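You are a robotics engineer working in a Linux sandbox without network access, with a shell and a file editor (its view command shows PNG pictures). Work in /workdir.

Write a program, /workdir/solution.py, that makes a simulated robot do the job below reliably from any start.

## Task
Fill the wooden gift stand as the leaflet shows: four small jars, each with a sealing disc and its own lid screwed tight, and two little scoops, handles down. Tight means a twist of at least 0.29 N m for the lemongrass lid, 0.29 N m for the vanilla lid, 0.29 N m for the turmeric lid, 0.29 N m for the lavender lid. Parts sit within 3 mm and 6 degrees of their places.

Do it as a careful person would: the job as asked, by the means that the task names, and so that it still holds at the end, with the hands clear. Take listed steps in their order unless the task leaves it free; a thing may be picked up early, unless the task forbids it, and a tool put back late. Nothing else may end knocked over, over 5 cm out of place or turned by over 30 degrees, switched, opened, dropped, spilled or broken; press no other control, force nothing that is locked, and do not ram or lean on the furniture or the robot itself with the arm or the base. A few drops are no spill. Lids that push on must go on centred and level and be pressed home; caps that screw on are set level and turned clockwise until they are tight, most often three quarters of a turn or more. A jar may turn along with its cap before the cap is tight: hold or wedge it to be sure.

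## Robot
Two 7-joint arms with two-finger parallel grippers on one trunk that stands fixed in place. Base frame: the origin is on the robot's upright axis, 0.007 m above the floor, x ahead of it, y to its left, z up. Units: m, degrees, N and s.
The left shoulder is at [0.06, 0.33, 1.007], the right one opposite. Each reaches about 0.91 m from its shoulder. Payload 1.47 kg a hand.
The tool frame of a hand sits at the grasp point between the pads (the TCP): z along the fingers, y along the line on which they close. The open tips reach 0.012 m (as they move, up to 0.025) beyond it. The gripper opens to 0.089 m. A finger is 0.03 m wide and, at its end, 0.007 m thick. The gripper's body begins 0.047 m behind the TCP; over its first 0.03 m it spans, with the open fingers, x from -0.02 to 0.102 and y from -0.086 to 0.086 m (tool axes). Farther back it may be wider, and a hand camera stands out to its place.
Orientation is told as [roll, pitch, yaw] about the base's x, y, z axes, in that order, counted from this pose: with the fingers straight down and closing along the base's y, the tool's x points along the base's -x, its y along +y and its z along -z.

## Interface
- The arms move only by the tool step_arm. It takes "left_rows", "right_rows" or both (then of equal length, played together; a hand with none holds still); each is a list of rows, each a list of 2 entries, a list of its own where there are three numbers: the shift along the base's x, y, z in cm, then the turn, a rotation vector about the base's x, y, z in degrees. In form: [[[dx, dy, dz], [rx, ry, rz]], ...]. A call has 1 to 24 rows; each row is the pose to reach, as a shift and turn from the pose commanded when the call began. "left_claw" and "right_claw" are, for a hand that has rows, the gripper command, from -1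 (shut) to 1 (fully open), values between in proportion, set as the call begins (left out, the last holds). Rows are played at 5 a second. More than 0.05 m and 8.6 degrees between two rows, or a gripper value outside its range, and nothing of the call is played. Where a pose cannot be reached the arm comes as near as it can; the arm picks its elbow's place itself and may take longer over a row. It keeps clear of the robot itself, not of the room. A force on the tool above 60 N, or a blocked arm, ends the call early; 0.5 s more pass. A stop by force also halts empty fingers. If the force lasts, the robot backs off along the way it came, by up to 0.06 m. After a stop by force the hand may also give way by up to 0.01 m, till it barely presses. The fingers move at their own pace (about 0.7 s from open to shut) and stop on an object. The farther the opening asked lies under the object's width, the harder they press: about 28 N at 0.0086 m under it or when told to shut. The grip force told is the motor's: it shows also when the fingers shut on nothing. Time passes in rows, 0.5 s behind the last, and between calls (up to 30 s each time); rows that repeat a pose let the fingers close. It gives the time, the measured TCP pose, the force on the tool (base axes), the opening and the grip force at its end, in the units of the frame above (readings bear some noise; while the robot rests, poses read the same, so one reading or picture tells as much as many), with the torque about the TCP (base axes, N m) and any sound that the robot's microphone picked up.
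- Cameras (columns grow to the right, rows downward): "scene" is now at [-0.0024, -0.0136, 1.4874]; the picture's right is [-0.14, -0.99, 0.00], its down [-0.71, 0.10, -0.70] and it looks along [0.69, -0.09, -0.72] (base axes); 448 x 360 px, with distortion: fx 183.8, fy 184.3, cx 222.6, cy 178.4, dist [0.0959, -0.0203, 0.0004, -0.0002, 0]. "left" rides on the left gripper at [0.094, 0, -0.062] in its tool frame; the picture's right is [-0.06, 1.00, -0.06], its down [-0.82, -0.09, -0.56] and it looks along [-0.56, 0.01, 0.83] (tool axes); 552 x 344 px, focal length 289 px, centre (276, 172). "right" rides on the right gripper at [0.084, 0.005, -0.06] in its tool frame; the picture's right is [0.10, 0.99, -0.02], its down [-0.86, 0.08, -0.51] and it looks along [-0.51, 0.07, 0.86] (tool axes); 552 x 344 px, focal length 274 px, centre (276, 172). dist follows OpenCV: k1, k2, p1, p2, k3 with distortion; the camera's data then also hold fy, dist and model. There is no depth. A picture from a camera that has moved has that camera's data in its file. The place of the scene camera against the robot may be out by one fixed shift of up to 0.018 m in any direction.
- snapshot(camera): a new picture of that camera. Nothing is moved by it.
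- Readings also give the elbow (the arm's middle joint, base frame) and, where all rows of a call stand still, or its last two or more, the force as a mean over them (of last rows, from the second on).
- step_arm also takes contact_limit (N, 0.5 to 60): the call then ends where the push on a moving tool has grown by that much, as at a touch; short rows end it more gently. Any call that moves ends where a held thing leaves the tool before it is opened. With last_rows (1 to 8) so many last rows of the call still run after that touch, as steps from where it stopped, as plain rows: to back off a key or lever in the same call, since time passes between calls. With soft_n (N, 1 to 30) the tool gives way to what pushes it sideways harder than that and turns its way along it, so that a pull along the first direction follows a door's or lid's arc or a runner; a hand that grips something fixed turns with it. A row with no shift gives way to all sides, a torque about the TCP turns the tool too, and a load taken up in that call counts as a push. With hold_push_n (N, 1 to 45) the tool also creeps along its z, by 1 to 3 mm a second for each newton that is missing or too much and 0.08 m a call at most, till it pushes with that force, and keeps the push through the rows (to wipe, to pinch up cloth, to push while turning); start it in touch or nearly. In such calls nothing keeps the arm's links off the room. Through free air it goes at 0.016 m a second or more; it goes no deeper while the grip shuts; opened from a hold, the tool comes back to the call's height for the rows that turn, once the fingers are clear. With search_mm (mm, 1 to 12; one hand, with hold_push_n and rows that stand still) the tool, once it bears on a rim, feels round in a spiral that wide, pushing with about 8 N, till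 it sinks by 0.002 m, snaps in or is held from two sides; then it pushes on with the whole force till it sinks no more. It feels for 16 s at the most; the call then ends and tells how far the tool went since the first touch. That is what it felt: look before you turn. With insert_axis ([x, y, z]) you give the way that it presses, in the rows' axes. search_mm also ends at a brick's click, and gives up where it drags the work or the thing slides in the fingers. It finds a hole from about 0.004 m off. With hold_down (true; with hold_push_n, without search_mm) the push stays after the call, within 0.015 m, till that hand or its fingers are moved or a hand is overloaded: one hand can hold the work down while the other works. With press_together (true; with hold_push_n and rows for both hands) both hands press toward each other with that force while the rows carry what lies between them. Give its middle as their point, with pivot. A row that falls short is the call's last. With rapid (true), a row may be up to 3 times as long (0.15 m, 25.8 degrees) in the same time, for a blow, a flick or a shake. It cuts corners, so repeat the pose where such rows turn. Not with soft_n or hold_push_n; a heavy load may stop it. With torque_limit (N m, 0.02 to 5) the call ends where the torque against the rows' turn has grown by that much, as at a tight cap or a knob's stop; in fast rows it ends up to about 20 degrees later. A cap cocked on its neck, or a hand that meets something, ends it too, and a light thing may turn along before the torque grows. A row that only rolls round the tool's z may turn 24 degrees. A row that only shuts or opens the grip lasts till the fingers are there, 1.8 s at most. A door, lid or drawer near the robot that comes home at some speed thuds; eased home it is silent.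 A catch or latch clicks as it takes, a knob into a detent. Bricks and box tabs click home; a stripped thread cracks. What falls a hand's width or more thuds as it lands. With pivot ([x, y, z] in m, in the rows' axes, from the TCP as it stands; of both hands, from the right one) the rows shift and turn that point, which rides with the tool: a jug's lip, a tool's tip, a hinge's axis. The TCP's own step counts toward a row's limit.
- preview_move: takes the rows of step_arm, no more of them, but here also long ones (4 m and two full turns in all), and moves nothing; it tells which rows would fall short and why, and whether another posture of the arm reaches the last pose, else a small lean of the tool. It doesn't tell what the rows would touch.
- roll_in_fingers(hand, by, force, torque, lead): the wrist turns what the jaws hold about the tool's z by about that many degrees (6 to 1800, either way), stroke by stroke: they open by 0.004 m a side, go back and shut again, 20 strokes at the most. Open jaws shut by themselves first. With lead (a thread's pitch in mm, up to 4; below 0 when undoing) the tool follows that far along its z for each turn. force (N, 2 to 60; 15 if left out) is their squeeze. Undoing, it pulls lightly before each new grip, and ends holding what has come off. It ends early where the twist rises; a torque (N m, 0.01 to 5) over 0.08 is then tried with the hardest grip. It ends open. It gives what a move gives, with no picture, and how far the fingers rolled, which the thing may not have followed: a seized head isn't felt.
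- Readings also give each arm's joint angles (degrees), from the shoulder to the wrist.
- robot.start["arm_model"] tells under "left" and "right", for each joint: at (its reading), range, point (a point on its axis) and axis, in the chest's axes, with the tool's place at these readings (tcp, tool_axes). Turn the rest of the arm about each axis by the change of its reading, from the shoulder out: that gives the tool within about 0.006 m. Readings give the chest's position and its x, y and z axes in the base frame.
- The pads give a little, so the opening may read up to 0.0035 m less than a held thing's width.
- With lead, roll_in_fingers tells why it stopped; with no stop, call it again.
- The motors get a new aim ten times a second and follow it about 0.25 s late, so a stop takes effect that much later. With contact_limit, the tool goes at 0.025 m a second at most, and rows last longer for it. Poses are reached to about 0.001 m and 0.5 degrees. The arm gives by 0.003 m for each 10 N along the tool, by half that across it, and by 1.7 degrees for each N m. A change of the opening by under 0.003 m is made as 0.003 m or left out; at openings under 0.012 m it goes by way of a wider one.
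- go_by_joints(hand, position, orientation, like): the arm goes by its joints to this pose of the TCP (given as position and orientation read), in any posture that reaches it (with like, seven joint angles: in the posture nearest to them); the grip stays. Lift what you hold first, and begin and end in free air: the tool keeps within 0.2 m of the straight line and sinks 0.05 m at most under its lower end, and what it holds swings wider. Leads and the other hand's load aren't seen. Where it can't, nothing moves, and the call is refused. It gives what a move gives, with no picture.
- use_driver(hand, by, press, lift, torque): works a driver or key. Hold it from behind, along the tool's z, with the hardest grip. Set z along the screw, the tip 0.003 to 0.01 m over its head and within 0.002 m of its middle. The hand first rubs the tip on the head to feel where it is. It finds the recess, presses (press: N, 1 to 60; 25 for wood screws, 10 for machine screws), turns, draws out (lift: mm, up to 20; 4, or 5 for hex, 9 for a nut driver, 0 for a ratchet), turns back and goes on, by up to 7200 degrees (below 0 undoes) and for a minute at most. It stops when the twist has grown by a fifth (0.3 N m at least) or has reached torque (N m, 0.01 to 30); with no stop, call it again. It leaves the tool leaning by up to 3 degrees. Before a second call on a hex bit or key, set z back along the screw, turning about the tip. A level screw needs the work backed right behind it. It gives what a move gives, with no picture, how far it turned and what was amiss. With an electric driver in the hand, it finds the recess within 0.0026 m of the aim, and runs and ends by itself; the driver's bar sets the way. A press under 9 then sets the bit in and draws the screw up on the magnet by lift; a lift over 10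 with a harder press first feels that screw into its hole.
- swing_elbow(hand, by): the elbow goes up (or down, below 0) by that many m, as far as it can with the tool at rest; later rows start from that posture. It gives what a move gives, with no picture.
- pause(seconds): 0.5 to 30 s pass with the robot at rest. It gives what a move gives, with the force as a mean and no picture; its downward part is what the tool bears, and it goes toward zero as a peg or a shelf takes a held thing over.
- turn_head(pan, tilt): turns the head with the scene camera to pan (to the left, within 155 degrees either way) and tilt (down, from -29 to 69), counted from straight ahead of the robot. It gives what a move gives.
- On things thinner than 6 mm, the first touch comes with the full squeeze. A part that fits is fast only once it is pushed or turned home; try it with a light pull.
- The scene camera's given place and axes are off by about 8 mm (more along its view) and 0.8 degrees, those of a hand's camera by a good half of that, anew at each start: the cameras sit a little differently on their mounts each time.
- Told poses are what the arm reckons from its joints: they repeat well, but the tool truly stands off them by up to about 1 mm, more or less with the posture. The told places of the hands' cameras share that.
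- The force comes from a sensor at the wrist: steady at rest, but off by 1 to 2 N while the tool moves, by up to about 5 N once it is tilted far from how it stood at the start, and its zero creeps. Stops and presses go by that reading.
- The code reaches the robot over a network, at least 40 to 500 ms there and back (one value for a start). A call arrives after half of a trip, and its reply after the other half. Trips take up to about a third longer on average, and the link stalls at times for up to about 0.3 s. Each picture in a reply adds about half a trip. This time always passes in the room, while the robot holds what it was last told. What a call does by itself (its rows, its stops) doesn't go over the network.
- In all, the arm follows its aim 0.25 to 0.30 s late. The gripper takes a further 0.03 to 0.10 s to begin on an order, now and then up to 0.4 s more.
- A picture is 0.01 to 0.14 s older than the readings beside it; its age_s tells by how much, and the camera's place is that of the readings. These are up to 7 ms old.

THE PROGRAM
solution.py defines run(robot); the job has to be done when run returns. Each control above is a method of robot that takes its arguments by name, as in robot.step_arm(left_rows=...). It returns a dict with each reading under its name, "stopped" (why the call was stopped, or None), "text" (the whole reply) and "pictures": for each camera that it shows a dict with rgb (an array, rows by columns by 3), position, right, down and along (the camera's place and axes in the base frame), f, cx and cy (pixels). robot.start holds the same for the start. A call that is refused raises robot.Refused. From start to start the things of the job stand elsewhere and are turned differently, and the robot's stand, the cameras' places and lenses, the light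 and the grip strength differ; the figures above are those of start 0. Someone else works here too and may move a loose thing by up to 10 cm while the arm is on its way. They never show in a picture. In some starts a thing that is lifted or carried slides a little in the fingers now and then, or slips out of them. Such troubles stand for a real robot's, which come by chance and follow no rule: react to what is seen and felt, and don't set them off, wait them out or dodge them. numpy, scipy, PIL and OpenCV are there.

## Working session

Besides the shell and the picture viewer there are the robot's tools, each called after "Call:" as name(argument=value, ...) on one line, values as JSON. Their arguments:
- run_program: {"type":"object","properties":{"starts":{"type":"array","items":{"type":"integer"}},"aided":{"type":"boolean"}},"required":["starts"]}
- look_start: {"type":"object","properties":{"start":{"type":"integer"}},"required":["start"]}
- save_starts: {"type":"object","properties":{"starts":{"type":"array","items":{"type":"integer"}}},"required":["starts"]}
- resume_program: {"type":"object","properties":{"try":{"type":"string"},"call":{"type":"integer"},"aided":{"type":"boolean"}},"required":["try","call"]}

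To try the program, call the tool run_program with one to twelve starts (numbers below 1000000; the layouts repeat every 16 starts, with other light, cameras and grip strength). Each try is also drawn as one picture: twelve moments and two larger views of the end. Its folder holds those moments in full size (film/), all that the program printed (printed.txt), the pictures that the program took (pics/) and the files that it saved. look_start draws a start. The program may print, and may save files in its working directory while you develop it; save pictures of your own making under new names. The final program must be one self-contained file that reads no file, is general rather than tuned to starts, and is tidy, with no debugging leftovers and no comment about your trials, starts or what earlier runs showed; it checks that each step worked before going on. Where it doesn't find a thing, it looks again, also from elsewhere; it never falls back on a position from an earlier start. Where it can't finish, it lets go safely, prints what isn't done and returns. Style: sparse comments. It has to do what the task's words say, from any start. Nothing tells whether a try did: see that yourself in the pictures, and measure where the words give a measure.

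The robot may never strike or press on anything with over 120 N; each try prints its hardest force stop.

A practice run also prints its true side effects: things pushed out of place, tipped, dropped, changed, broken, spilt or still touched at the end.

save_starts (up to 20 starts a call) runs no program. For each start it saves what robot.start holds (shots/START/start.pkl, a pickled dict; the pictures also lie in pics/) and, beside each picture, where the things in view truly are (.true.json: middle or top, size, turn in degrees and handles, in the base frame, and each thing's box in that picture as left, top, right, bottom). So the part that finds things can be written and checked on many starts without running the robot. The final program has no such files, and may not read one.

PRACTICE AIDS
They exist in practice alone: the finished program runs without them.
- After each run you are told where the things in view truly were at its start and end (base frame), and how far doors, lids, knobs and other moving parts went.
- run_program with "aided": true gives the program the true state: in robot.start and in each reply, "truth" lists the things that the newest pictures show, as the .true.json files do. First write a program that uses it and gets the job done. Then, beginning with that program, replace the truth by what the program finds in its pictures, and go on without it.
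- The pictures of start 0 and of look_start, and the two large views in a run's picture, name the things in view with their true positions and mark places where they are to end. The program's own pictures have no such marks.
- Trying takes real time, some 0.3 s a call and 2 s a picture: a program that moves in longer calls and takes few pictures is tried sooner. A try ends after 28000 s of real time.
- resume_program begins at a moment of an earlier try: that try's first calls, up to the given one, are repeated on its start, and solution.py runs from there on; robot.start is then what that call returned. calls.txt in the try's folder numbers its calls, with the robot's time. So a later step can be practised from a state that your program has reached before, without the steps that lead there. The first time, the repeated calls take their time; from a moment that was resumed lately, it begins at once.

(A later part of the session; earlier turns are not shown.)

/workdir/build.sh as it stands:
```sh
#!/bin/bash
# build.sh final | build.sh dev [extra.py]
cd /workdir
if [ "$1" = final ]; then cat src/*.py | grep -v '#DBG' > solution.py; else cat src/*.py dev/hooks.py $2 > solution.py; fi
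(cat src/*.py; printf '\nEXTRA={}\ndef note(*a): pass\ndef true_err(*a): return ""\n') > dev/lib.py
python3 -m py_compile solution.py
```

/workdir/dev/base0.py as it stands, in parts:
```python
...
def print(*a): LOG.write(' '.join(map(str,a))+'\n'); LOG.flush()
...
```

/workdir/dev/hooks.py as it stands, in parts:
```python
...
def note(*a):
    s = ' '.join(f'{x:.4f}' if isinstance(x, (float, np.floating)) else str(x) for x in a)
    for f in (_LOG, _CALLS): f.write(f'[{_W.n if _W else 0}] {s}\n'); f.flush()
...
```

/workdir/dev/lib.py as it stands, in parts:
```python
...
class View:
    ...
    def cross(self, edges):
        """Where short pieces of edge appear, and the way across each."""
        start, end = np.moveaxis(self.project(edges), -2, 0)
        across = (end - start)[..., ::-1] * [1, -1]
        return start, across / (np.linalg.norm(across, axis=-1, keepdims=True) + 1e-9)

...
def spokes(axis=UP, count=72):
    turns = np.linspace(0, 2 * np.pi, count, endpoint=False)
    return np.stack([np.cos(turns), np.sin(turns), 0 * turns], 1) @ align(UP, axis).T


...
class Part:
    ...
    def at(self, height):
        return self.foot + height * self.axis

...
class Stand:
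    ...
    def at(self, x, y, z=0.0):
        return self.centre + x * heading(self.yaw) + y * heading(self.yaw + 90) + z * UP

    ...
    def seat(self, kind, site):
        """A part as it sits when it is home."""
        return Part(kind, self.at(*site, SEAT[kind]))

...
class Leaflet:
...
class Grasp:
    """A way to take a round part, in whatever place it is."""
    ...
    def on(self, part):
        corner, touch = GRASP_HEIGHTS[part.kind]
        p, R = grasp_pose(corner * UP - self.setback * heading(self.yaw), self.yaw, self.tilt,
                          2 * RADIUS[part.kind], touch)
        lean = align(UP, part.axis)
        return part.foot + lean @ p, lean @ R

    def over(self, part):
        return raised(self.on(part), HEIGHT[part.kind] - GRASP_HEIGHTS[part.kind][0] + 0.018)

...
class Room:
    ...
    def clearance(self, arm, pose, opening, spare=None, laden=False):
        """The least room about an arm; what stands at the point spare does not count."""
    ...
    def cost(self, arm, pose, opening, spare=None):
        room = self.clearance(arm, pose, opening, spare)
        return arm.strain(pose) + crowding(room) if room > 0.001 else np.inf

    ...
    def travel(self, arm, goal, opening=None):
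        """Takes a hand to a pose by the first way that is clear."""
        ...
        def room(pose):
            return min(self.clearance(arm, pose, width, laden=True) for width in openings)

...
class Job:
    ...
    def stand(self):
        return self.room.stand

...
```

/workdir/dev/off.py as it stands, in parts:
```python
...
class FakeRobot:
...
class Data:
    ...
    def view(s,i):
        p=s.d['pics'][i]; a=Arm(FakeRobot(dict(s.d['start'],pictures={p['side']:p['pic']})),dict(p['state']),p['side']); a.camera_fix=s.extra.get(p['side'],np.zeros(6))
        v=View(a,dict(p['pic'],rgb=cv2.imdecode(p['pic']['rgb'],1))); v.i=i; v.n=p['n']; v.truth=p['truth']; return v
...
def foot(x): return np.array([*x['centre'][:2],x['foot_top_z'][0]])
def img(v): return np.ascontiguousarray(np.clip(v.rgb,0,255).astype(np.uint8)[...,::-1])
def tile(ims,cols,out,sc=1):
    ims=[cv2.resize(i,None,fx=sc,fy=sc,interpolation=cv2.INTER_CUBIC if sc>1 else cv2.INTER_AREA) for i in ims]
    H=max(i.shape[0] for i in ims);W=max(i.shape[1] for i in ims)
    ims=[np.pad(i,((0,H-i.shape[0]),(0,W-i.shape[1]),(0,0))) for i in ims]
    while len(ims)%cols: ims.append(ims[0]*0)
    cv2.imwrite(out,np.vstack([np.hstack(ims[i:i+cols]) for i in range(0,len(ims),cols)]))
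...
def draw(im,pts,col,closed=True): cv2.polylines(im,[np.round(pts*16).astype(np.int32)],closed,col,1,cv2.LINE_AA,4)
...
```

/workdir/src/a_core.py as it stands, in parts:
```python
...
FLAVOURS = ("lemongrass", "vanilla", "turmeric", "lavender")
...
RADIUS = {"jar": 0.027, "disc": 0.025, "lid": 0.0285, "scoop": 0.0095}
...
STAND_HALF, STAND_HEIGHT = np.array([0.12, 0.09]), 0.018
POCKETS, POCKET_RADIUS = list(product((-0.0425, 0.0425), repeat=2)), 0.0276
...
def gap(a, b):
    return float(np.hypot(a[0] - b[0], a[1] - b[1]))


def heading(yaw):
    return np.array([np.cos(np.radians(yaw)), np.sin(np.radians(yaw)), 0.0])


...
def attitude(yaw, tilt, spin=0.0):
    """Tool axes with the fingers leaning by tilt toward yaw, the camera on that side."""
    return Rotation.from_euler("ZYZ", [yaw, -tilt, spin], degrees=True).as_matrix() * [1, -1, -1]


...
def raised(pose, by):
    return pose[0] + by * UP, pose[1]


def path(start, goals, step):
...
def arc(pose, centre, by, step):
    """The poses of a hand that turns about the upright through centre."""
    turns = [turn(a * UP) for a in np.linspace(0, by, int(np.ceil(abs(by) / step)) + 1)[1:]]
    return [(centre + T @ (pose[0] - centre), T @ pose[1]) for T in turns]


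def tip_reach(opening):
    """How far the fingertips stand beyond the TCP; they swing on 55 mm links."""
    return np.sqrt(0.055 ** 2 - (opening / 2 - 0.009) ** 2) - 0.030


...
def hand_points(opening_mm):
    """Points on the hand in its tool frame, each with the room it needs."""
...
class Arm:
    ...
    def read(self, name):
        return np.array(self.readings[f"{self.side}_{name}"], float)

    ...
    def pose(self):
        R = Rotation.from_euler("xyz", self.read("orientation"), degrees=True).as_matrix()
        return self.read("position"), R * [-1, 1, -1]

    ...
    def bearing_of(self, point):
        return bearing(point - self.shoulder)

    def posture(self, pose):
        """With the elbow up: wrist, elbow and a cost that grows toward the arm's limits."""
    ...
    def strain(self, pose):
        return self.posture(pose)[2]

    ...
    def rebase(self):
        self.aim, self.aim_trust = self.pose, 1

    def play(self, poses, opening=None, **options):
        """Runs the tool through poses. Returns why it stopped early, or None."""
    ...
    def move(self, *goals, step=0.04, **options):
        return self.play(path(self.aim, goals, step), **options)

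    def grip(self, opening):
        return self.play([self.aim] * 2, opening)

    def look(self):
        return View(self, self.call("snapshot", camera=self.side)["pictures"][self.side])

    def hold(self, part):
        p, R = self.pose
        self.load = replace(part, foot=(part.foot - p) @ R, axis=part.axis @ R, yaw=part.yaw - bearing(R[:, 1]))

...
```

```bash
cd /workdir && cat > tmp/v1.py <<'E'
import sys; sys.path.insert(0,'dev')
from off import *
ims=[]
for run,ns in (('runs/014_start6',(58,64,66)),('runs/014_start0',(64,83,104)),('runs/014_start4',(84,142,219))):
    D=Data(run)
    for i,p in enumerate(D.d['pics']):
        if p['n'] in ns: ims.append(img(D.view(i)))
tile(ims,3,'tmp/a.png',1)
E
python3 tmp/v1.py
```

```text
(no output)
```

View /workdir/tmp/a.png

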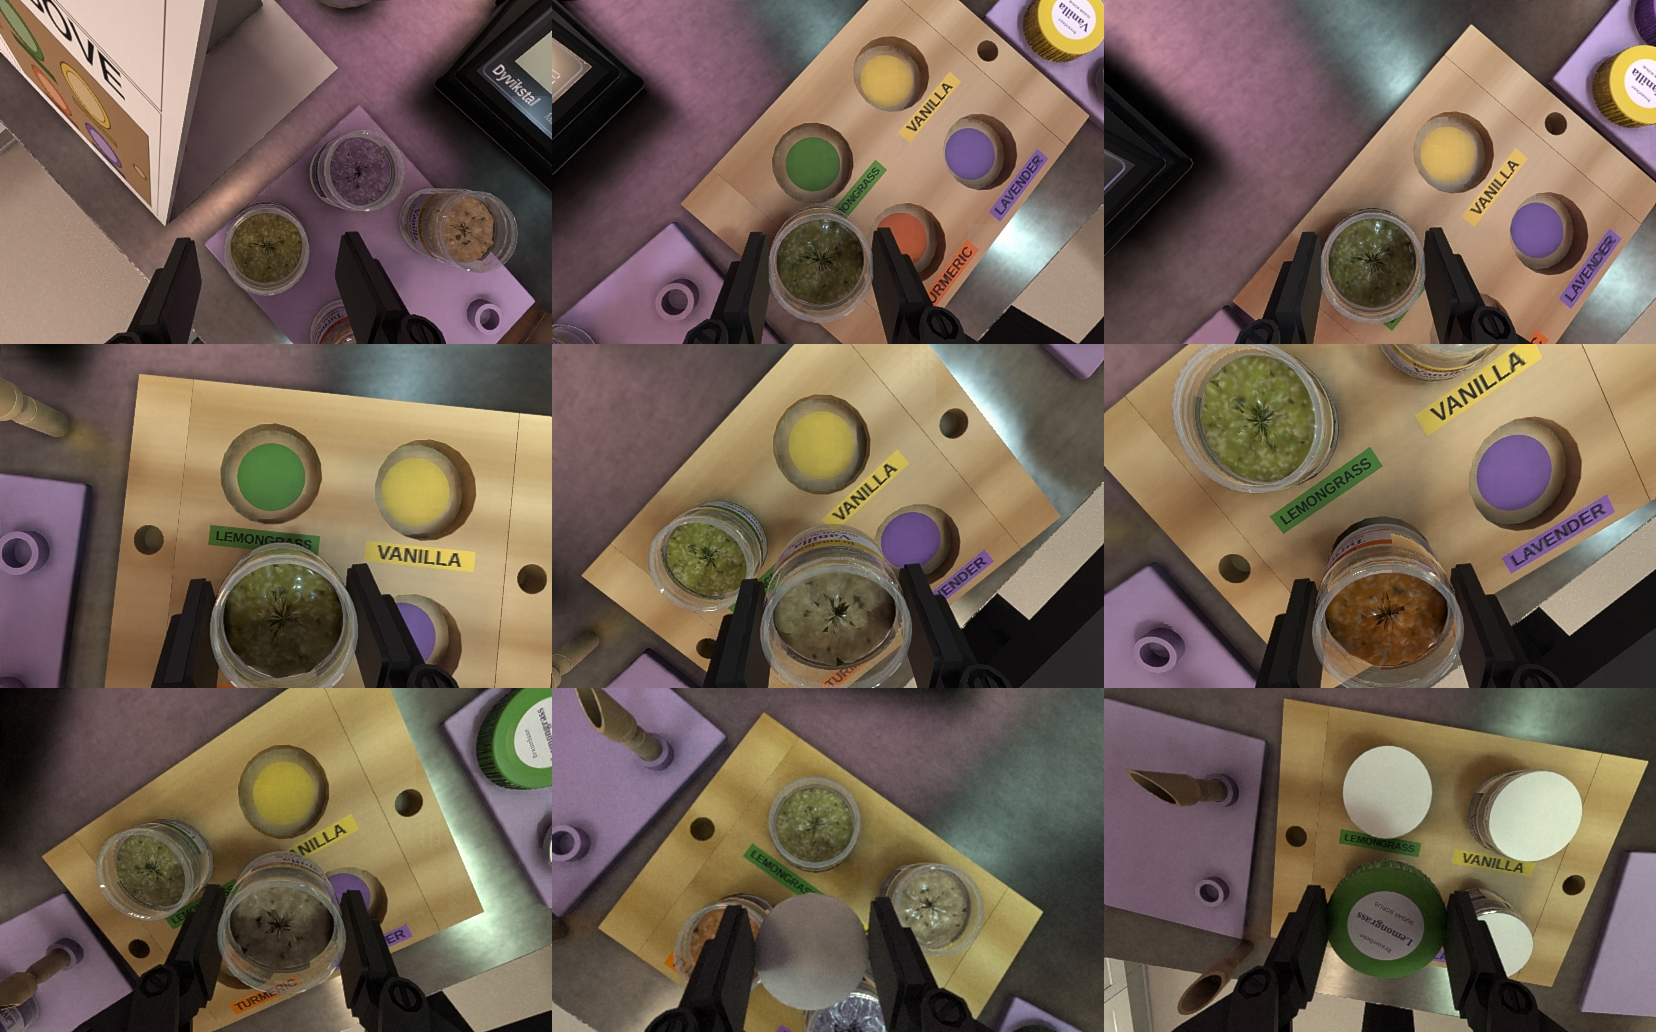

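```bash
cd /workdir && ls shots/0 shots/0/pics; python3 - <<'E'
import json,glob
f=glob.glob('shots/0/pics/*scene*.true.json')[0]
d=json.load(open(f))
d=d if isinstance(d,list) else d.get('things',d)
for x in d: print({k:v for k,v in x.items() if k not in('box',)}) if not any(s in x['name'] for s in('lid','disc','small')) else None
E
grep leaflet runs/014_start*/log.txt
```

```text
shots/0:
pics
start.pkl

shots/0/pics:
000_left.json
000_left.png
000_left.true.json
000_right.json
000_right.png
000_right.true.json
000_scene.json
000_scene.png
000_scene.true.json
{'name': 'gift stand', 'centre': [0.559, -0.079, 0.902], 'size': [0.24, 0.18, 0.018], 'yaw': -101.0, 'tilt': 0, 'foot_top_z': [0.893, 0.911]}
{'name': 'little wooden scoop', 'centre': [0.497, 0.116, 0.936], 'size': [0.019, 0.019, 0.07], 'yaw': -65.0, 'tilt': 0, 'foot_top_z': [0.901, 0.971]}
{'name': 'little wooden scoop', 'centre': [0.653, 0.08, 0.928], 'size': [0.019, 0.019, 0.07], 'yaw': -167.0, 'tilt': 0, 'foot_top_z': [0.893, 0.963]}
{'name': 'jar board', 'centre': [0.556, 0.188, 0.901], 'size': [0.22, 0.17, 0.016], 'yaw': -103.0, 'tilt': 0, 'foot_top_z': [0.893, 0.909]}
runs/014_start0/log.txt:[40] leaflet Leaflet(corner=array([0.4807, 0.3221, 0.8926]), yaw=np.float64(-2.0))
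runs/014_start10/log.txt:[40] leaflet Leaflet(corner=array([0.5881, 0.2738, 0.8975]), yaw=np.float64(-6.0))
runs/014_start4/log.txt:[40] leaflet Leaflet(corner=array([0.537 , 0.4788, 0.892 ]), yaw=np.float64(2.5))
runs/014_start6/log.txt:[40] leaflet Leaflet(corner=array([0.5368, 0.4702, 0.9058]), yaw=np.float64(2.0))
```

```bash
cd /workdir && cat > dev/scenes.py <<'E'
from off import *
import json
def scene(n):
    st=pickle.load(open(f'/workdir/shots/{n}/start.pkl','rb')); J=Job(FakeRobot(st)); seen={}
    for f in glob.glob(f'/workdir/shots/{n}/pics/*.true.json'):
        d=json.load(open(f)); d=d if isinstance(d,list) else d.get('things',d)
        for x in d: seen[(x['name'],tuple(x['centre']))]=x
    for x in seen.values():
        nm=x['name']
        if nm=='gift stand': J.room.stand=Stand(np.array([*x['centre'][:2],x['foot_top_z'][1]]),x['yaw'])
        for k in RADIUS:
            if nm.endswith(k) and not nm.startswith(('glass','shea','flour')): J.room.loose.append(Part(k,foot(x),yaw=x['yaw'],flavour=next((f for f in FLAVOURS if f in nm),'')))
    J.room.leaflet=Leaflet(J.stand.at(0,0,-STAND_HEIGHT)+[-0.09,0.385,0],0.)
    return J
E
cat > tmp/t1.py <<'E'
import sys,time; sys.path.insert(0,'dev')
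from scenes import *
from scipy.spatial.distance import cdist
def brace_pose(jar,yaw,tilt,spin):
    R=attitude(yaw,tilt,spin)
    return jar.at(0.029)-RADIUS['jar']*heading(yaw)-attitude(yaw,tilt)@[0.007,0,tip_reach(0)],R
def body(arm,pose,op):
    w,e,_=arm.posture(pose); h=hand_points(round(1000*op))[::2]
    return np.r_[pose[0]+h[:,:3]@pose[1].T,np.linspace(w,e,6)],np.r_[h[:,3],[.065]*6]
def apart(a,b):
    d=cdist(a[0],b[0])-a[1][:,None]-b[1]; f=(a[1]==0)[:,None]&(b[1]==0)
    return d[f].min(),d[~f].min()
for n in range(16):
    J=scene(n); R=J.room; S=J.stand; R.loose=[p for p in R.loose if p.kind in('scoop','lid')]
    S.filled={(k,s) for k in('jar','lid') for s in POCKETS}; out=[]
    for site in POCKETS:
        jar,lid=S.seat('jar',site),S.seat('lid',site); best=(np.inf,)
        for a,b in permutations(J.arms.values()):
            gs=[]
            for t,y in product((15,25,35,45),a.bearing_of(jar.foot)+np.arange(-90,91,15)):
                ps=[Grasp(a,y+d,t).on(lid) for d in(15,-15)]
                c=sum(R.cost(a,p,.067,lid.foot) for p in ps)/2+((t-20)/20)**2
                if c<12: gs.append((c,t,y,[body(a,p,.057) for p in ps]))
            bs=[]
            for t,y,sp in product((50,55,60),b.bearing_of(jar.foot)+np.arange(-90,91,15),(-90,90)):
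                p=brace_pose(jar,y,t,sp); c=R.cost(b,p,0,jar.foot)
                if c<15: bs.append((c,t,y,sp,body(b,p,0),R.clearance(b,p,0,jar.foot)))
            for g,h in sorted(product(gs,bs),key=lambda x:x[0][0]+x[1][0]):
                if g[0]+h[0]>best[0]: break
                if abs(g[2]-h[2])<70: continue
                d=np.min([apart(x,h[4]) for x in g[3]],0); c=g[0]+h[0]+(max(.05-d[1],0)/.012)**2+(max(.012-d[0],0)/.003)**2
                if c<best[0]: best=(c,a.side[0],g[1],round(g[2]),h[1],round(h[2]),h[3],round(1000*h[5]),*np.round(1000*d).astype(int))
        out.append(' '.join(f'{x:.1f}' if isinstance(x,float) else str(x) for x in best))
    print(n,S.centre[:2],' | '.join(out),flush=True)
E
time python3 tmp/t1.py
```

```text
0 [ 0.559 -0.079] 3.1 r 25 63 50 -113 90 10 21 31 | 6.0 l 25 -64 50 117 90 7 23 33 | 3.2 l 25 -60 50 116 90 10 21 31 | 3.1 l 25 -71 50 111 90 10 23 33
1 [ 0.578 -0.015] 7.1 l 25 -123 55 52 90 8 22 33 | 4.4 r 25 78 50 -103 -90 10 23 32 | 3.6 l 25 -54 50 120 -90 10 21 29 | 2.9 l 25 -95 50 86 -90 10 23 32
2 [ 0.581 -0.164] 6.3 r 25 114 55 -73 -90 8 22 31 | inf | 3.2 l 25 -78 50 105 90 10 22 32 | 4.8 l 35 -74 50 102 90 10 25 31
3 [0.652 0.076] 5.3 r 35 99 50 -81 -90 10 26 32 | 18.5 r 35 65 50 -63 90 5 9 12 | 3.0 l 25 -103 50 78 -90 10 23 32 | 4.4 l 35 -85 50 90 -90 10 24 30
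4 [0.677 0.101] 7.8 r 35 84 50 -93 90 6 25 32 | 23.6 r 45 66 55 -61 90 4 9 15 | 2.9 l 25 -100 50 79 -90 10 23 32 | 5.9 l 45 -82 50 91 -90 9 26 31
5 [ 0.624 -0.044] 5.7 r 25 122 55 -63 -90 8 22 32 | 13.7 r 25 89 55 -44 90 8 11 15 | 3.3 l 25 -99 50 85 -90 10 22 30 | 5.5 l 35 -79 50 97 90 10 25 31
6 [0.653 0.075] 3.7 r 25 69 55 -112 90 8 24 36 | 7.1 r 35 66 50 -93 90 10 18 22 | 2.9 l 25 -104 50 78 -90 10 23 32 | 7.3 l 45 -84 50 75 -90 10 19 23
7 [ 0.601 -0.16 ] 5.5 l 25 -117 50 53 -90 10 19 27 | 6.6 r 25 95 55 -82 90 6 23 35 | 3.0 l 25 -77 50 104 90 10 23 33 | 5.9 l 45 -72 50 102 90 10 27 32
8 [0.55  0.069] 7.0 r 25 135 55 -41 -90 8 23 32 | 4.0 r 25 70 50 -112 -90 9 22 31 | 3.2 l 25 -49 50 128 -90 10 22 31 | 3.3 l 25 -104 50 79 -90 10 22 31
9 [0.511 0.03 ] 2.7 r 25 120 50 -63 90 10 22 33 | 11.8 r 25 115 50 -72 -90 5 20 29 | 3.1 l 25 -55 50 128 90 10 22 32 | 3.9 l 25 -109 50 78 -90 10 20 28
10 [ 0.667 -0.141] 10.5 r 25 112 55 -52 -90 8 19 26 | inf | 3.6 l 35 -72 50 105 -90 10 25 31 | 12.0 l 45 -54 50 87 -90 10 14 14
11 [ 0.594 -0.083] 10.6 l 25 -126 55 46 90 6 21 32 | 11.5 l 25 -63 50 116 90 5 23 33 | 3.7 l 25 -73 50 114 90 10 21 30 | 3.6 l 25 -69 50 109 90 10 23 33
12 [0.687 0.054] 4.5 r 25 66 50 -112 90 8 22 33 | 11.5 r 45 62 50 -79 90 10 14 15 | 3.0 l 25 -74 50 105 -90 10 23 32 | 7.5 l 45 -71 50 87 -90 10 19 22
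13 [ 0.534 -0.079] 4.5 r 25 109 50 -70 90 7 23 33 | inf | 2.9 l 25 -61 50 116 90 10 22 32 | 3.3 l 25 -71 50 112 90 10 22 32
14 [0.612 0.03 ] 6.3 r 25 113 55 -57 -90 8 20 29 | inf | 3.6 l 25 -64 50 122 -90 10 21 29 | 3.2 l 25 -90 50 88 -90 10 22 31
15 [ 0.574 -0.1  ] 6.0 r 25 105 55 -70 -90 8 22 32 | 100.4 l 15 -110 50 -34 -90 3 5 -56 | 3.8 l 25 -105 50 82 -90 10 21 29 | 3.4 l 25 -70 50 109 90 10 23 33
real	0m45.736s
user	0m42.475s
sys	0m3.217s
```

```bash
cd /workdir && cat > tmp/v1.py <<'E'
import sys; sys.path.insert(0,'dev')
from off import *
D=Data('runs/014_start0')
ims=[img(D.view(i)) for i,p in enumerate(D.d['pics']) if 36<=p['n']<=40]
tile(ims,2,'tmp/a.png',1.2)
E
python3 tmp/v1.py
```

```text
(no output)
```

View /workdir/tmp/a.png

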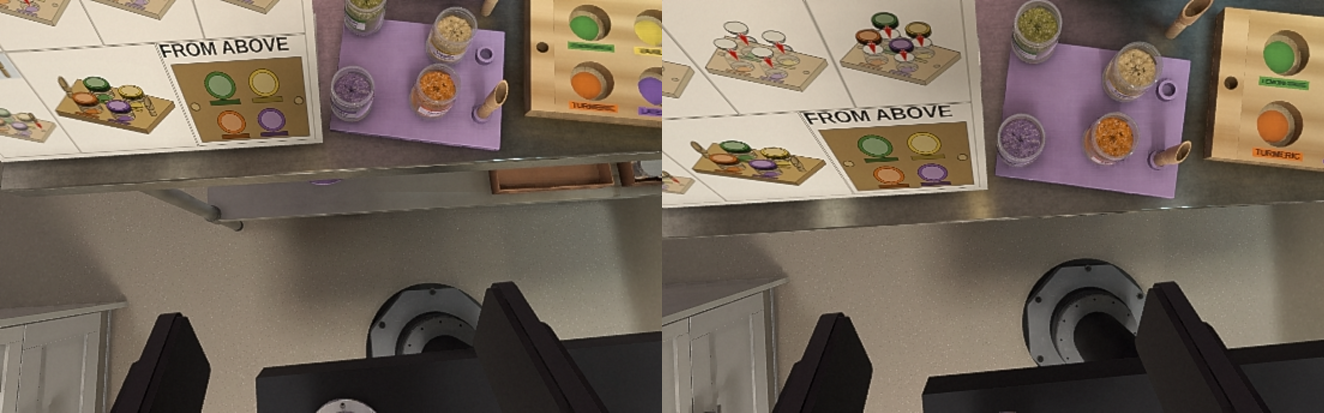

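```bash
cd /workdir && cat > tmp/t2.py <<'E'
import sys,time; sys.path.insert(0,'dev')
from scenes import *
ims=[]
for n in list(range(16))+[16,17,22,35]:
    J=scene(n); R=J.room; S=J.stand; im=np.full((230,420,3),255,np.uint8)
    px=lambda P: np.stack([290-(P[...,1]-S.centre[1])*700,115-(P[...,0]-S.centre[0])*700],-1)
    draw(im,px(np.array([S.at(*(STAND_HALF*s)) for s in((1,1),(-1,1),(-1,-1),(1,-1))])),(0,90,160))
    for s in POCKETS: draw(im,px(S.at(*s)+spokes()*.0285),(0,0,0))
    for p in R.loose: draw(im,px(p.foot+spokes()*RADIUS[p.kind]),(0,0,255) if p.kind=='scoop' else (200,200,200))
    cv2.putText(im,f'{n} {S.centre[:2]}',(3,14),0,.45,(0,0,0)); im[-1]=0; im[:,-1]=0; ims.append(im)
tile(ims,4,'tmp/a.png')
E
python3 tmp/t2.py
```

```text
(no output)
```

View /workdir/tmp/a.png

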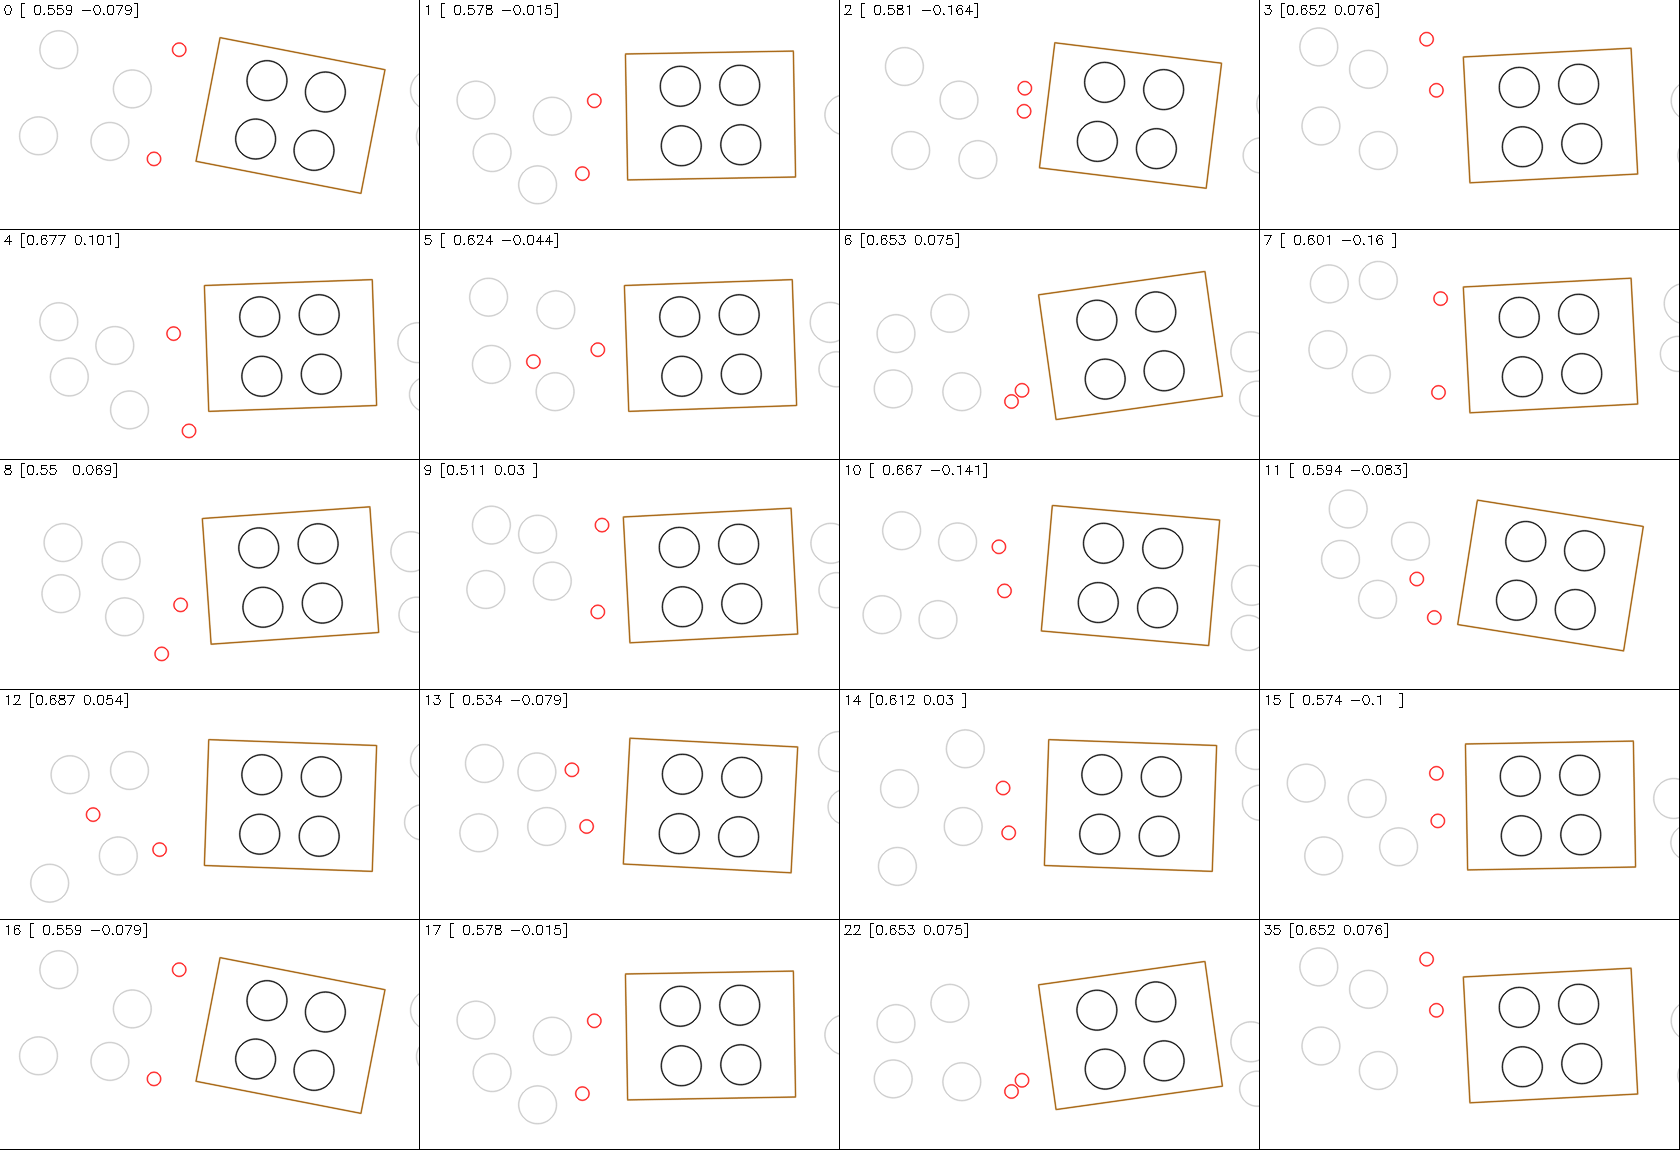

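```bash
cd /workdir && cat > tmp/t1.py <<'E'
import sys,time; sys.path.insert(0,'dev')
from scenes import *
from scipy.spatial.distance import cdist
def hold_pose(jar,yaw,tilt,back=0):
    R=attitude(yaw,tilt)
    return jar.at(0.014-0.0003*(90-tilt))-R@[0,0,0.009+back],R
def body(arm,pose,op):
    w,e,_=arm.posture(pose); h=hand_points(round(1000*op))[::2]
    return np.r_[pose[0]+h[:,:3]@pose[1].T,np.linspace(w,e,6)],np.r_[h[:,3],[.065]*6]
def apart(a,b):
    d=cdist(a[0],b[0])-a[1][:,None]-b[1]; f=(a[1]==0)[:,None]&(b[1]==0)
    return d[f].min(),d[~f].min()
for n in range(16):
    J=scene(n); R=J.room; S=J.stand; R.loose=[p for p in R.loose if p.kind in('scoop','lid')]
    S.filled={(k,s) for k in('jar','lid') for s in POCKETS}; out=[]
    for site in POCKETS:
        jar,lid=S.seat('jar',site),S.seat('lid',site); best=(np.inf,)
        for (a,b),lift in product(permutations(J.arms.values()),(.03,.06,.09)):
            gs=[]
            for t,y in product((15,25,35,45),a.bearing_of(jar.foot)+np.arange(-90,91,15)):
                ps=[raised(Grasp(a,y+d,t).on(lid),lift) for d in(15,-15)]
                c=sum(R.cost(a,p,.067,lid.foot) for p in ps+[raised(p,-lift) for p in ps])/4+((t-20)/20)**2
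                if c<12: gs.append((c,t,y,[body(a,p,.057) for p in ps]))
            bs=[]
            for t,y in product((60,70,80,90),b.bearing_of(jar.foot)+np.arange(-90,91,15)):
                p=raised(hold_pose(jar,y,t),lift); c=R.cost(b,p,0.08,jar.foot)+b.strain(raised(hold_pose(jar,y,t,.06),lift))+lift*50
                if c<15: bs.append((c,t,y,lift,body(b,p,0.08),R.clearance(b,p,.08,jar.foot)))
            for g,h in sorted(product(gs,bs),key=lambda x:x[0][0]+x[1][0]):
                if g[0]+h[0]>best[0]: break
                if abs(g[2]-h[2])<60: continue
                d=np.min([apart(x,h[4]) for x in g[3]],0); c=g[0]+h[0]+(max(.05-d[1],0)/.012)**2+(max(.008-d[0],0)/.003)**2
                if c<best[0]: best=(c,a.side[0],g[1],round(g[2]),h[1],round(h[2]),round(100*h[3]),round(1000*h[5]),*np.round(1000*d).astype(int))
        out.append(' '.join(f'{x:.1f}' if isinstance(x,float) else str(x) for x in best))
    print(n,' | '.join(out),flush=True)
E
time python3 tmp/t1.py; grep -E '^(23[6-9]|24[0-4]) ' runs/014_start4/mycalls.txt | cut -c1-220
```

```text
0 5.6 r 35 63 80 -113 6 11 19 37 | 6.6 r 35 102 80 -79 9 12 20 37 | 5.4 l 25 -75 90 116 9 24 18 40 | 5.0 l 35 -86 80 96 6 13 20 38
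1 7.0 r 35 82 80 -93 9 9 19 37 | 7.4 l 35 -73 80 108 9 8 20 38 | 5.5 l 25 -84 90 105 9 30 18 40 | 5.0 l 35 -80 80 101 6 11 20 38
2 7.7 l 35 -88 80 99 9 8 19 36 | 7.7 l 35 -69 80 110 9 9 20 37 | 5.3 l 35 -93 80 90 6 11 19 38 | 6.3 l 35 -59 80 102 6 14 18 31
3 6.0 r 35 84 90 -81 9 23 18 41 | 8.1 l 35 -78 80 95 9 8 19 36 | 5.0 l 35 -88 80 93 6 11 20 38 | 6.4 l 35 -70 80 90 6 11 18 31
4 7.6 l 35 -93 80 84 9 8 20 37 | 9.7 l 35 -76 80 81 9 8 19 30 | 5.1 l 35 -85 80 94 6 11 20 37 | 6.6 l 35 -67 80 91 6 11 18 31
5 7.5 l 35 -93 80 92 9 8 19 37 | 7.4 r 45 74 70 -104 6 10 18 32 | 5.0 l 35 -84 80 100 6 11 19 38 | 6.3 l 35 -79 80 97 6 11 19 36
6 7.4 l 35 -97 80 84 9 8 20 38 | 8.1 l 35 -78 80 96 9 8 19 36 | 5.0 l 35 -74 80 108 6 11 20 38 | 6.5 l 35 -69 80 90 6 12 18 31
7 6.9 r 35 68 80 -117 9 12 19 36 | 8.4 r 35 95 80 -67 9 11 18 32 | 5.1 l 35 -77 80 104 6 11 20 38 | 7.4 l 35 -42 90 87 9 30 18 34
8 7.6 r 35 120 80 -56 9 10 19 38 | 7.4 l 35 -82 80 100 9 8 20 38 | 5.4 l 35 -79 80 98 6 11 19 37 | 5.0 l 35 -89 80 94 6 11 19 38
9 7.4 l 35 -78 80 105 9 8 20 38 | 7.7 l 35 -87 80 100 9 8 18 36 | 5.3 l 35 -85 80 98 6 11 20 38 | 5.5 l 35 -94 80 93 6 11 18 36
10 7.6 r 35 97 80 -82 9 8 20 38 | 10.4 l 35 -49 80 94 9 8 18 28 | 5.5 l 35 -72 80 105 6 11 19 37 | 8.7 l 45 -39 90 87 9 30 18 33
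11 7.7 l 35 -96 80 91 9 8 18 36 | 7.3 r 35 71 80 -108 9 9 20 38 | 5.4 l 25 -73 90 114 9 28 18 40 | 6.0 l 35 -84 80 94 6 12 20 37
12 7.6 l 35 -82 80 96 9 8 20 37 | 9.9 l 35 -64 80 77 9 8 18 28 | 5.1 l 35 -89 80 90 6 11 20 37 | 7.3 l 35 -56 90 87 9 29 18 33
13 7.6 l 35 -85 80 94 9 8 20 37 | 7.5 l 35 -80 80 104 9 8 19 37 | 5.6 l 25 -76 90 116 9 28 19 40 | 5.1 l 35 -86 80 97 6 11 19 38
14 7.4 r 35 98 80 -72 9 9 18 35 | 7.6 l 35 -83 80 94 9 8 19 37 | 5.3 l 35 -94 80 92 6 11 19 37 | 5.6 l 35 -90 80 88 6 11 20 37
15 7.8 l 35 -115 80 60 9 11 19 36 | 7.4 l 35 -80 80 101 9 8 20 38 | 5.4 l 35 -90 80 97 6 11 19 36 | 5.9 l 35 -85 80 94 6 11 20 37
236 390.0 l  [10, 13] [0.7167, 0.1457, 0.9572] [0.3, 20.2, 100.1] F[-1.0, 0.3, 10.7] T0.04 w0.056/27.2 q[-15, 45, 41, 67, -10, 67, -62] aling disc [0.718, 0.145, 0.941] y67 t0  
237 391.9 l  [2, 0.506] [0.7165, 0.1459, 0.9572] [0.3, 20.2, 100.0] F[-0.4, 0.3, 1.1] T0.03 w0.0671/0.2 q[-15, 45, 41, 67, -10, 67, -62] aling disc [0.718, 0.145, 0.941] y67 t0  
238 394.4 l  [9] [0.714, 0.1439, 0.9551] [0.2, 19.7, 149.9] F[-0.2, 0.6, 1.0] T-0.02 w0.0671/0.0 q[-7, 31, 27, 87, -11, 46, -9] aling disc [0.718, 0.145, 0.941] y67 t0  
239 395.9 l  [2, -1.0] [0.7146, 0.1441, 0.9556] [0.2, 19.8, 149.8] F[0.4, 0.4, 3.4] T0.01 w0.0563/27.8 q[-7, 31, 27, 87, -11, 46, -9] aling disc [0.717, 0.144, 0.941] y66 t0  
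240 398.2 l  [10, 8] [0.7159, 0.1455, 0.9551] [0.0, 20.0, 99.9] F[0.2, 0.1, 10.1] T0.06 w0.0563/27.9 q[-14, 44, 40, 68, -10, 66, -62] aling disc [0.717, 0.144, 0.941] y48 t0  
241 399.9 l  [2, 0.506] [0.7159, 0.1455, 0.9553] [0.0, 19.9, 99.9] F[-0.1, 0.3, 1.3] T0.01 w0.0671/0.1 q[-14, 44, 40, 68, -10, 66, -62] aling disc [0.717, 0.144, 0.941] y49 t0  
242 401.8 l  [6] [0.715, 0.146, 0.985] [0.0, 19.9, 99.9] F[-0.2, 0.2, 1.3] T0.01 w0.0671/0.1 q[-14, 44, 40, 64, -9, 71, -62] ngrass lid [0.717, 0.145, 0.943] y24 t0  
243 snap left #75
244 403.3 l  [3] [0.7038, 0.2046, 1.0016] [0.0, 19.9, 99.9] F[-0.2, 0.4, 1.1] T0.0 w0.0671/0.0 q[-21, 39, 41, 69, -6, 72, -67]   
real	3m7.580s
user	2m49.775s
sys	0m17.938s
```

```bash
cd /workdir && cat > dev/x1.py <<'E'

def dev_run(robot):
    d = pickle.load(open('/workdir/runs/014_start4/data.pkl', 'rb'))
    now = {k: v for k, v in robot.start.items() if k != 'pictures'}
    robot.start = pickle.load(open('/workdir/shots/4/start.pkl', 'rb'))
    J = Job(robot); L, Rr = J.arms['left'], J.arms['right']; L.readings.update(now)
    for s, a in J.arms.items(): a.camera_fix = d['extra'][s]; a.rebase()
    J.room.stand = S = Stand(*d['extra']['stand']); J.room.leaflet = Leaflet(np.array([0.537, 0.4788, 0.892]), 2.5)
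    site = min(POCKETS, key=lambda s: gap(S.at(*s), [0.717, 0.145]))
    S.filled = {(k, s) for k in ('jar', 'disc') for s in POCKETS} | {('lid', site)}
    lid, jar = S.seat('lid', site), S.seat('jar', site)
    def tau(a): return (a.read('wrist_torque') + np.cross(a.pose[0] - lid.foot, a.read('contact_force')))[2]
    def tr(): return [(x['name'][-3:], x['centre'], x['yaw'], x['tilt']) for x in _W.truth if 'lemongrass' in x['name'] or 'stand' in x['name']]
    L.grip(0.067); g = Grasp(L, -80, 20); L.play([g.on(lid)] * 2); L.play([g.on(lid)] + arc(g.on(lid), lid.foot, 100, 7)); L.grip(0)
    for P in (10, 20, 30, 40):
        L.play([L.aim] * 4 + arc(L.aim, lid.foot, -16, 2), hold_push_n=P, insert_axis=[0, 0, -1]); L.rebase()
        note('P', P, tau(L), L.read('contact_force'), tr())
    L.grip(0.067); L.move(raised(L.aim, 0.03))
    g = Grasp(L, -61, 35); J.room.travel(L, g.over(lid)); L.look(); L.move(g.over(lid)); L.move(g.on(lid), step=0.005, contact_limit=4); L.grip(0); L.hold(lid)
    L.move(raised(L.aim, 0.09), step=0.01); L.look(); note('lifted', tr())
    def hold_pose(back):
        R = attitude(81, 80)
        return jar.at(0.09 + 0.011) - R @ [0, 0, 0.009 + back], R
    J.room.travel(Rr, hold_pose(0.1), 0.08); Rr.look()
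    for b in (0.06, 0.04, 0.02, 0.01, 0.0):
        st = Rr.move(hold_pose(b), step=0.005, contact_limit=4)
        note('approach', b, st, np.round(1000 * (Rr.pose[0] - hold_pose(b)[0]), 1), np.round(1000 * (L.pose[0] - L.aim[0]), 1))
    Rr.look(); robot.snapshot(camera='scene'); L.look()
    Rr.grip(0); note('held', Rr.opening, L.read('contact_force'), Rr.read('contact_force'), tau(L), tau(Rr), tr())
    def twist(by, n, stop):
        for i in range(n):
            L.play(arc(L.aim, lid.foot, by, 2))
            note('tw', by, tau(L), tau(Rr), L.read('contact_force'), [(x[0], x[2]) for x in tr()])
            if abs(tau(L)) > stop: break
    twist(-3, 10, 0.5); twist(3, 8, 9); twist(-3, 16, 1.6)
E
./build.sh dev dev/x1.py
```

```text
(no output)
```

Call:
resume_program(try="014_start4", call=240, aided=true)

```text
start 4: the program ran to its end; ended at 478 s after 53 calls; force stops 0; side effects: the hand isn't clear of batch seal vanilla; picture: runs/015_start4/film.png
truly, at the start (base frame, m): gift stand middle [0.677, 0.101, 0.901], turned -88.0 degrees; small lemongrass jar middle [0.632, 0.417, 0.923], turned 175.0 degrees; sealing disc middle [0.607, -0.094, 0.905], turned -170.0 degrees; small vanilla jar middle [0.585, 0.331, 0.923], turned 77.0 degrees; sealing disc middle [0.618, -0.159, 0.905], turned -170.0 degrees; small turmeric jar middle [0.711, 0.432, 0.923], turned 9.0 degrees; sealing disc middle [0.629, -0.224, 0.905], turned -170.0 degrees; small lavender jar middle [0.677, 0.352, 0.923], turned -170.0 degrees; sealing disc middle [0.64, -0.29, 0.905], turned -170.0 degrees; little wooden scoop middle [0.555, 0.246, 0.927], turned 49.0 degrees; little wooden scoop middle [0.694, 0.268, 0.935], turned -96.0 degrees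; lemongrass lid middle [0.681, -0.081, 0.906], turned 3.0 degrees; vanilla lid middle [0.702, -0.219, 0.906], turned -152.0 degrees; turmeric lid middle [0.731, -0.285, 0.906], turned 57.0 degrees; lavender lid middle [0.692, -0.147, 0.906], turned 136.0 degrees; jar leaflet middle [0.624, 0.695, 1.025], turned -87.0 degrees
truly, at the end (base frame, m): gift stand middle [0.666, 0.097, 0.901], turned -92.0 degrees; small lemongrass jar middle [0.71, 0.136, 0.921], turned -101.0 degrees; small vanilla jar middle [0.707, 0.052, 0.921], turned 31.0 degrees; sealing disc middle [0.708, 0.052, 0.941], turned 155.0 degrees; small turmeric jar middle [0.626, 0.14, 0.921], turned -49.0 degrees; sealing disc middle [0.625, 0.14, 0.941], turned -107.0 degrees; small lavender jar middle [0.622, 0.056, 0.921], turned 152.0 degrees; sealing disc middle [0.622, 0.056, 0.941], turned -138.0 degrees; little wooden scoop middle [0.555, 0.246, 0.927], turned 49.0 degrees; little wooden scoop middle [0.694, 0.268, 0.935], turned -96.0 degrees; lemongrass lid middle [0.71, 0.136, 0.942], turned -46.0 degrees; tare key middle [0.884, 0.192, 0.956], slid to -0.0 (shut 0.0, open 0.002); power key middle [0.906, 0.152, 0.956], slid to -0.0 (shut 0.0, open 0.002); jar board middle [0.656, 0.353, 0.9], turned -93.0 degrees; scale middle [0.949, 0.268, 0.942], turned -62.0 degrees; lid board middle [0.66, -0.185, 0.896], turned -80.0 degrees
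truly, parts that move: tare key slides from 0 (shut) to 2 (open) mm: -0 at the start, -0 to -0 on the way, -0 at the end; power key slides from 0 (shut) to 2 (open) mm: -0 at the start, -0 to -0 on the way, -0 at the end
```

```bash
cd /workdir && ls runs/015_start4; cut -c1-230 runs/015_start4/log.txt
```

```text
calls.txt
data.pkl
film
film.png
log.txt
mycalls.txt
pics
printed.txt
solution.py
[5] P 10 0.0180 [-2.4  1.4  9.4] [('and', [0.677, 0.101, 0.901], -88.0, 0), ('jar', [0.718, 0.144, 0.921], -85.0, 0), ('lid', [0.718, 0.144, 0.943], 8.0, 0)]
[6] P 20 0.0190 [-1.9  1.6 18.6] [('and', [0.678, 0.1, 0.901], -88.0, 0), ('jar', [0.719, 0.143, 0.921], -86.0, 0), ('lid', [0.719, 0.144, 0.943], -8.0, 0)]
[7] P 30 0.0314 [-2.   1.9 27.9] [('and', [0.679, 0.1, 0.901], -88.0, 0), ('jar', [0.721, 0.143, 0.921], -86.0, 0), ('lid', [0.721, 0.143, 0.942], -24.0, 0)]
[8] P 40 0.2046 [-1.6 -0.1 38.8] [('and', [0.678, 0.1, 0.901], -92.0, 0), ('jar', [0.722, 0.142, 0.921], -93.0, 0), ('lid', [0.722, 0.142, 0.942], -38.0, 0)]
[10] STOP stopped in row 2 (left hand): the held thing left the tool; the commanded pose is now the measured one
[16] STOP stopped in row 3 (left hand): the held thing left the tool; the commanded pose is now the measured one
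[17] lifted [('and', [0.666, 0.097, 0.901], -92.0, 0), ('jar', [0.71, 0.136, 0.921], -101.0, 0), ('lid', [0.71, 0.136, 0.942], -46.0, 0)]
[20] approach 0.0600 None [ 0.5 -0.4 -0.3] [ 0.   0.  -0.1]
[21] approach 0.0400 None [-0.4 -0.2  0.3] [ 0.   0.  -0.1]
[22] approach 0.0200 None [0.6 0.2 0. ] [ 0.   0.  -0.1]
[23] approach 0.0100 None [0.1 0.3 0.2] [ 0.   0.1 -0.1]
[24] approach 0.0000 None [0.1 0.2 0.5] [ 0.   0.1 -0.1]
[28] held 0.0436 [6.8 3.2 2.3] [-6.9 -3.1 -1. ] -0.8527 0.8493 [('and', [0.666, 0.097, 0.901], -92.0, 0), ('jar', [0.71, 0.136, 0.921], -101.0, 0), ('lid', [0.71, 0.136, 0.942], -46.0, 0)]
[29] tw -3 -0.5653 0.5862 [8.3 3.  2.5] [('and', -92.0), ('jar', -101.0), ('lid', -46.0)]
[30] tw 3 -1.0716 1.0993 [6.4 3.8 2.4] [('and', -92.0), ('jar', -101.0), ('lid', -46.0)]
[31] tw 3 -1.1617 1.1920 [5.7 4.9 1.9] [('and', -92.0), ('jar', -101.0), ('lid', -46.0)]
[32] tw 3 -1.2488 1.2448 [6.4 5.5 1.9] [('and', -92.0), ('jar', -101.0), ('lid', -46.0)]
[33] tw 3 -1.3609 1.3380 [6.5 6.2 2.1] [('and', -92.0), ('jar', -101.0), ('lid', -46.0)]
[34] tw 3 -1.3118 1.2937 [6.2 6.9 1.9] [('and', -92.0), ('jar', -101.0), ('lid', -46.0)]
[35] tw 3 -1.2657 1.2844 [6.6 7.7 2.1] [('and', -92.0), ('jar', -101.0), ('lid', -46.0)]
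[36] tw 3 -1.2631 1.1928 [6.2 8.9 2.1] [('and', -92.0), ('jar', -101.0), ('lid', -46.0)]
[37] tw 3 -1.1928 1.1865 [6.2 9.6 1.7] [('and', -92.0), ('jar', -101.0), ('lid', -46.0)]
[38] tw -3 -0.8069 0.8260 [7.7 9.4 2.2] [('and', -92.0), ('jar', -101.0), ('lid', -46.0)]
[39] tw -3 -0.5834 0.6362 [4.5 9.9 3.1] [('and', -92.0), ('jar', -101.0), ('lid', -46.0)]
[40] tw -3 -0.4384 0.5155 [4.1 9.9 2.4] [('and', -92.0), ('jar', -101.0), ('lid', -46.0)]
[41] tw -3 -0.2969 0.3721 [ 3.8 10.6  2.4] [('and', -92.0), ('jar', -101.0), ('lid', -46.0)]
[42] tw -3 -0.2898 0.3121 [ 3.4 10.9  2.2] [('and', -92.0), ('jar', -101.0), ('lid', -46.0)]
[43] tw -3 -0.1534 0.1735 [ 3.2 11.9  2.1] [('and', -92.0), ('jar', -101.0), ('lid', -46.0)]
[44] tw -3 -0.1859 0.1896 [ 4.1 11.7  1.7] [('and', -92.0), ('jar', -101.0), ('lid', -46.0)]
[45] tw -3 -0.1408 0.1321 [ 3.8 12.4  2.4] [('and', -92.0), ('jar', -101.0), ('lid', -46.0)]
[46] tw -3 -0.1183 0.1487 [ 4.5 12.7  2.2] [('and', -92.0), ('jar', -101.0), ('lid', -46.0)]
[47] tw -3 -0.1064 0.1000 [ 4.6 12.8  2.3] [('and', -92.0), ('jar', -101.0), ('lid', -46.0)]
[48] tw -3 -0.0648 0.0791 [ 4.6 12.7  2. ] [('and', -92.0), ('jar', -101.0), ('lid', -46.0)]
[49] tw -3 -0.0362 0.0794 [ 5.5 12.9  2. ] [('and', -92.0), ('jar', -101.0), ('lid', -46.0)]
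[50] tw -3 -0.0570 0.0642 [ 6.  12.1  2.3] [('and', -92.0), ('jar', -101.0), ('lid', -46.0)]
[51] tw -3 -0.1231 0.1608 [ 7.5 11.9  2.1] [('and', -92.0), ('jar', -101.0), ('lid', -46.0)]
[52] tw -3 -0.1050 0.1465 [ 7.7 12.4  1.2] [('and', -92.0), ('jar', -101.0), ('lid', -46.0)]
[53] tw -3 0.1324 -0.0732 [ 7.6 11.8  1.6] [('and', -92.0), ('jar', -101.0), ('lid', -46.0)]
[53] END real 110 cpu 1 pics 6
```

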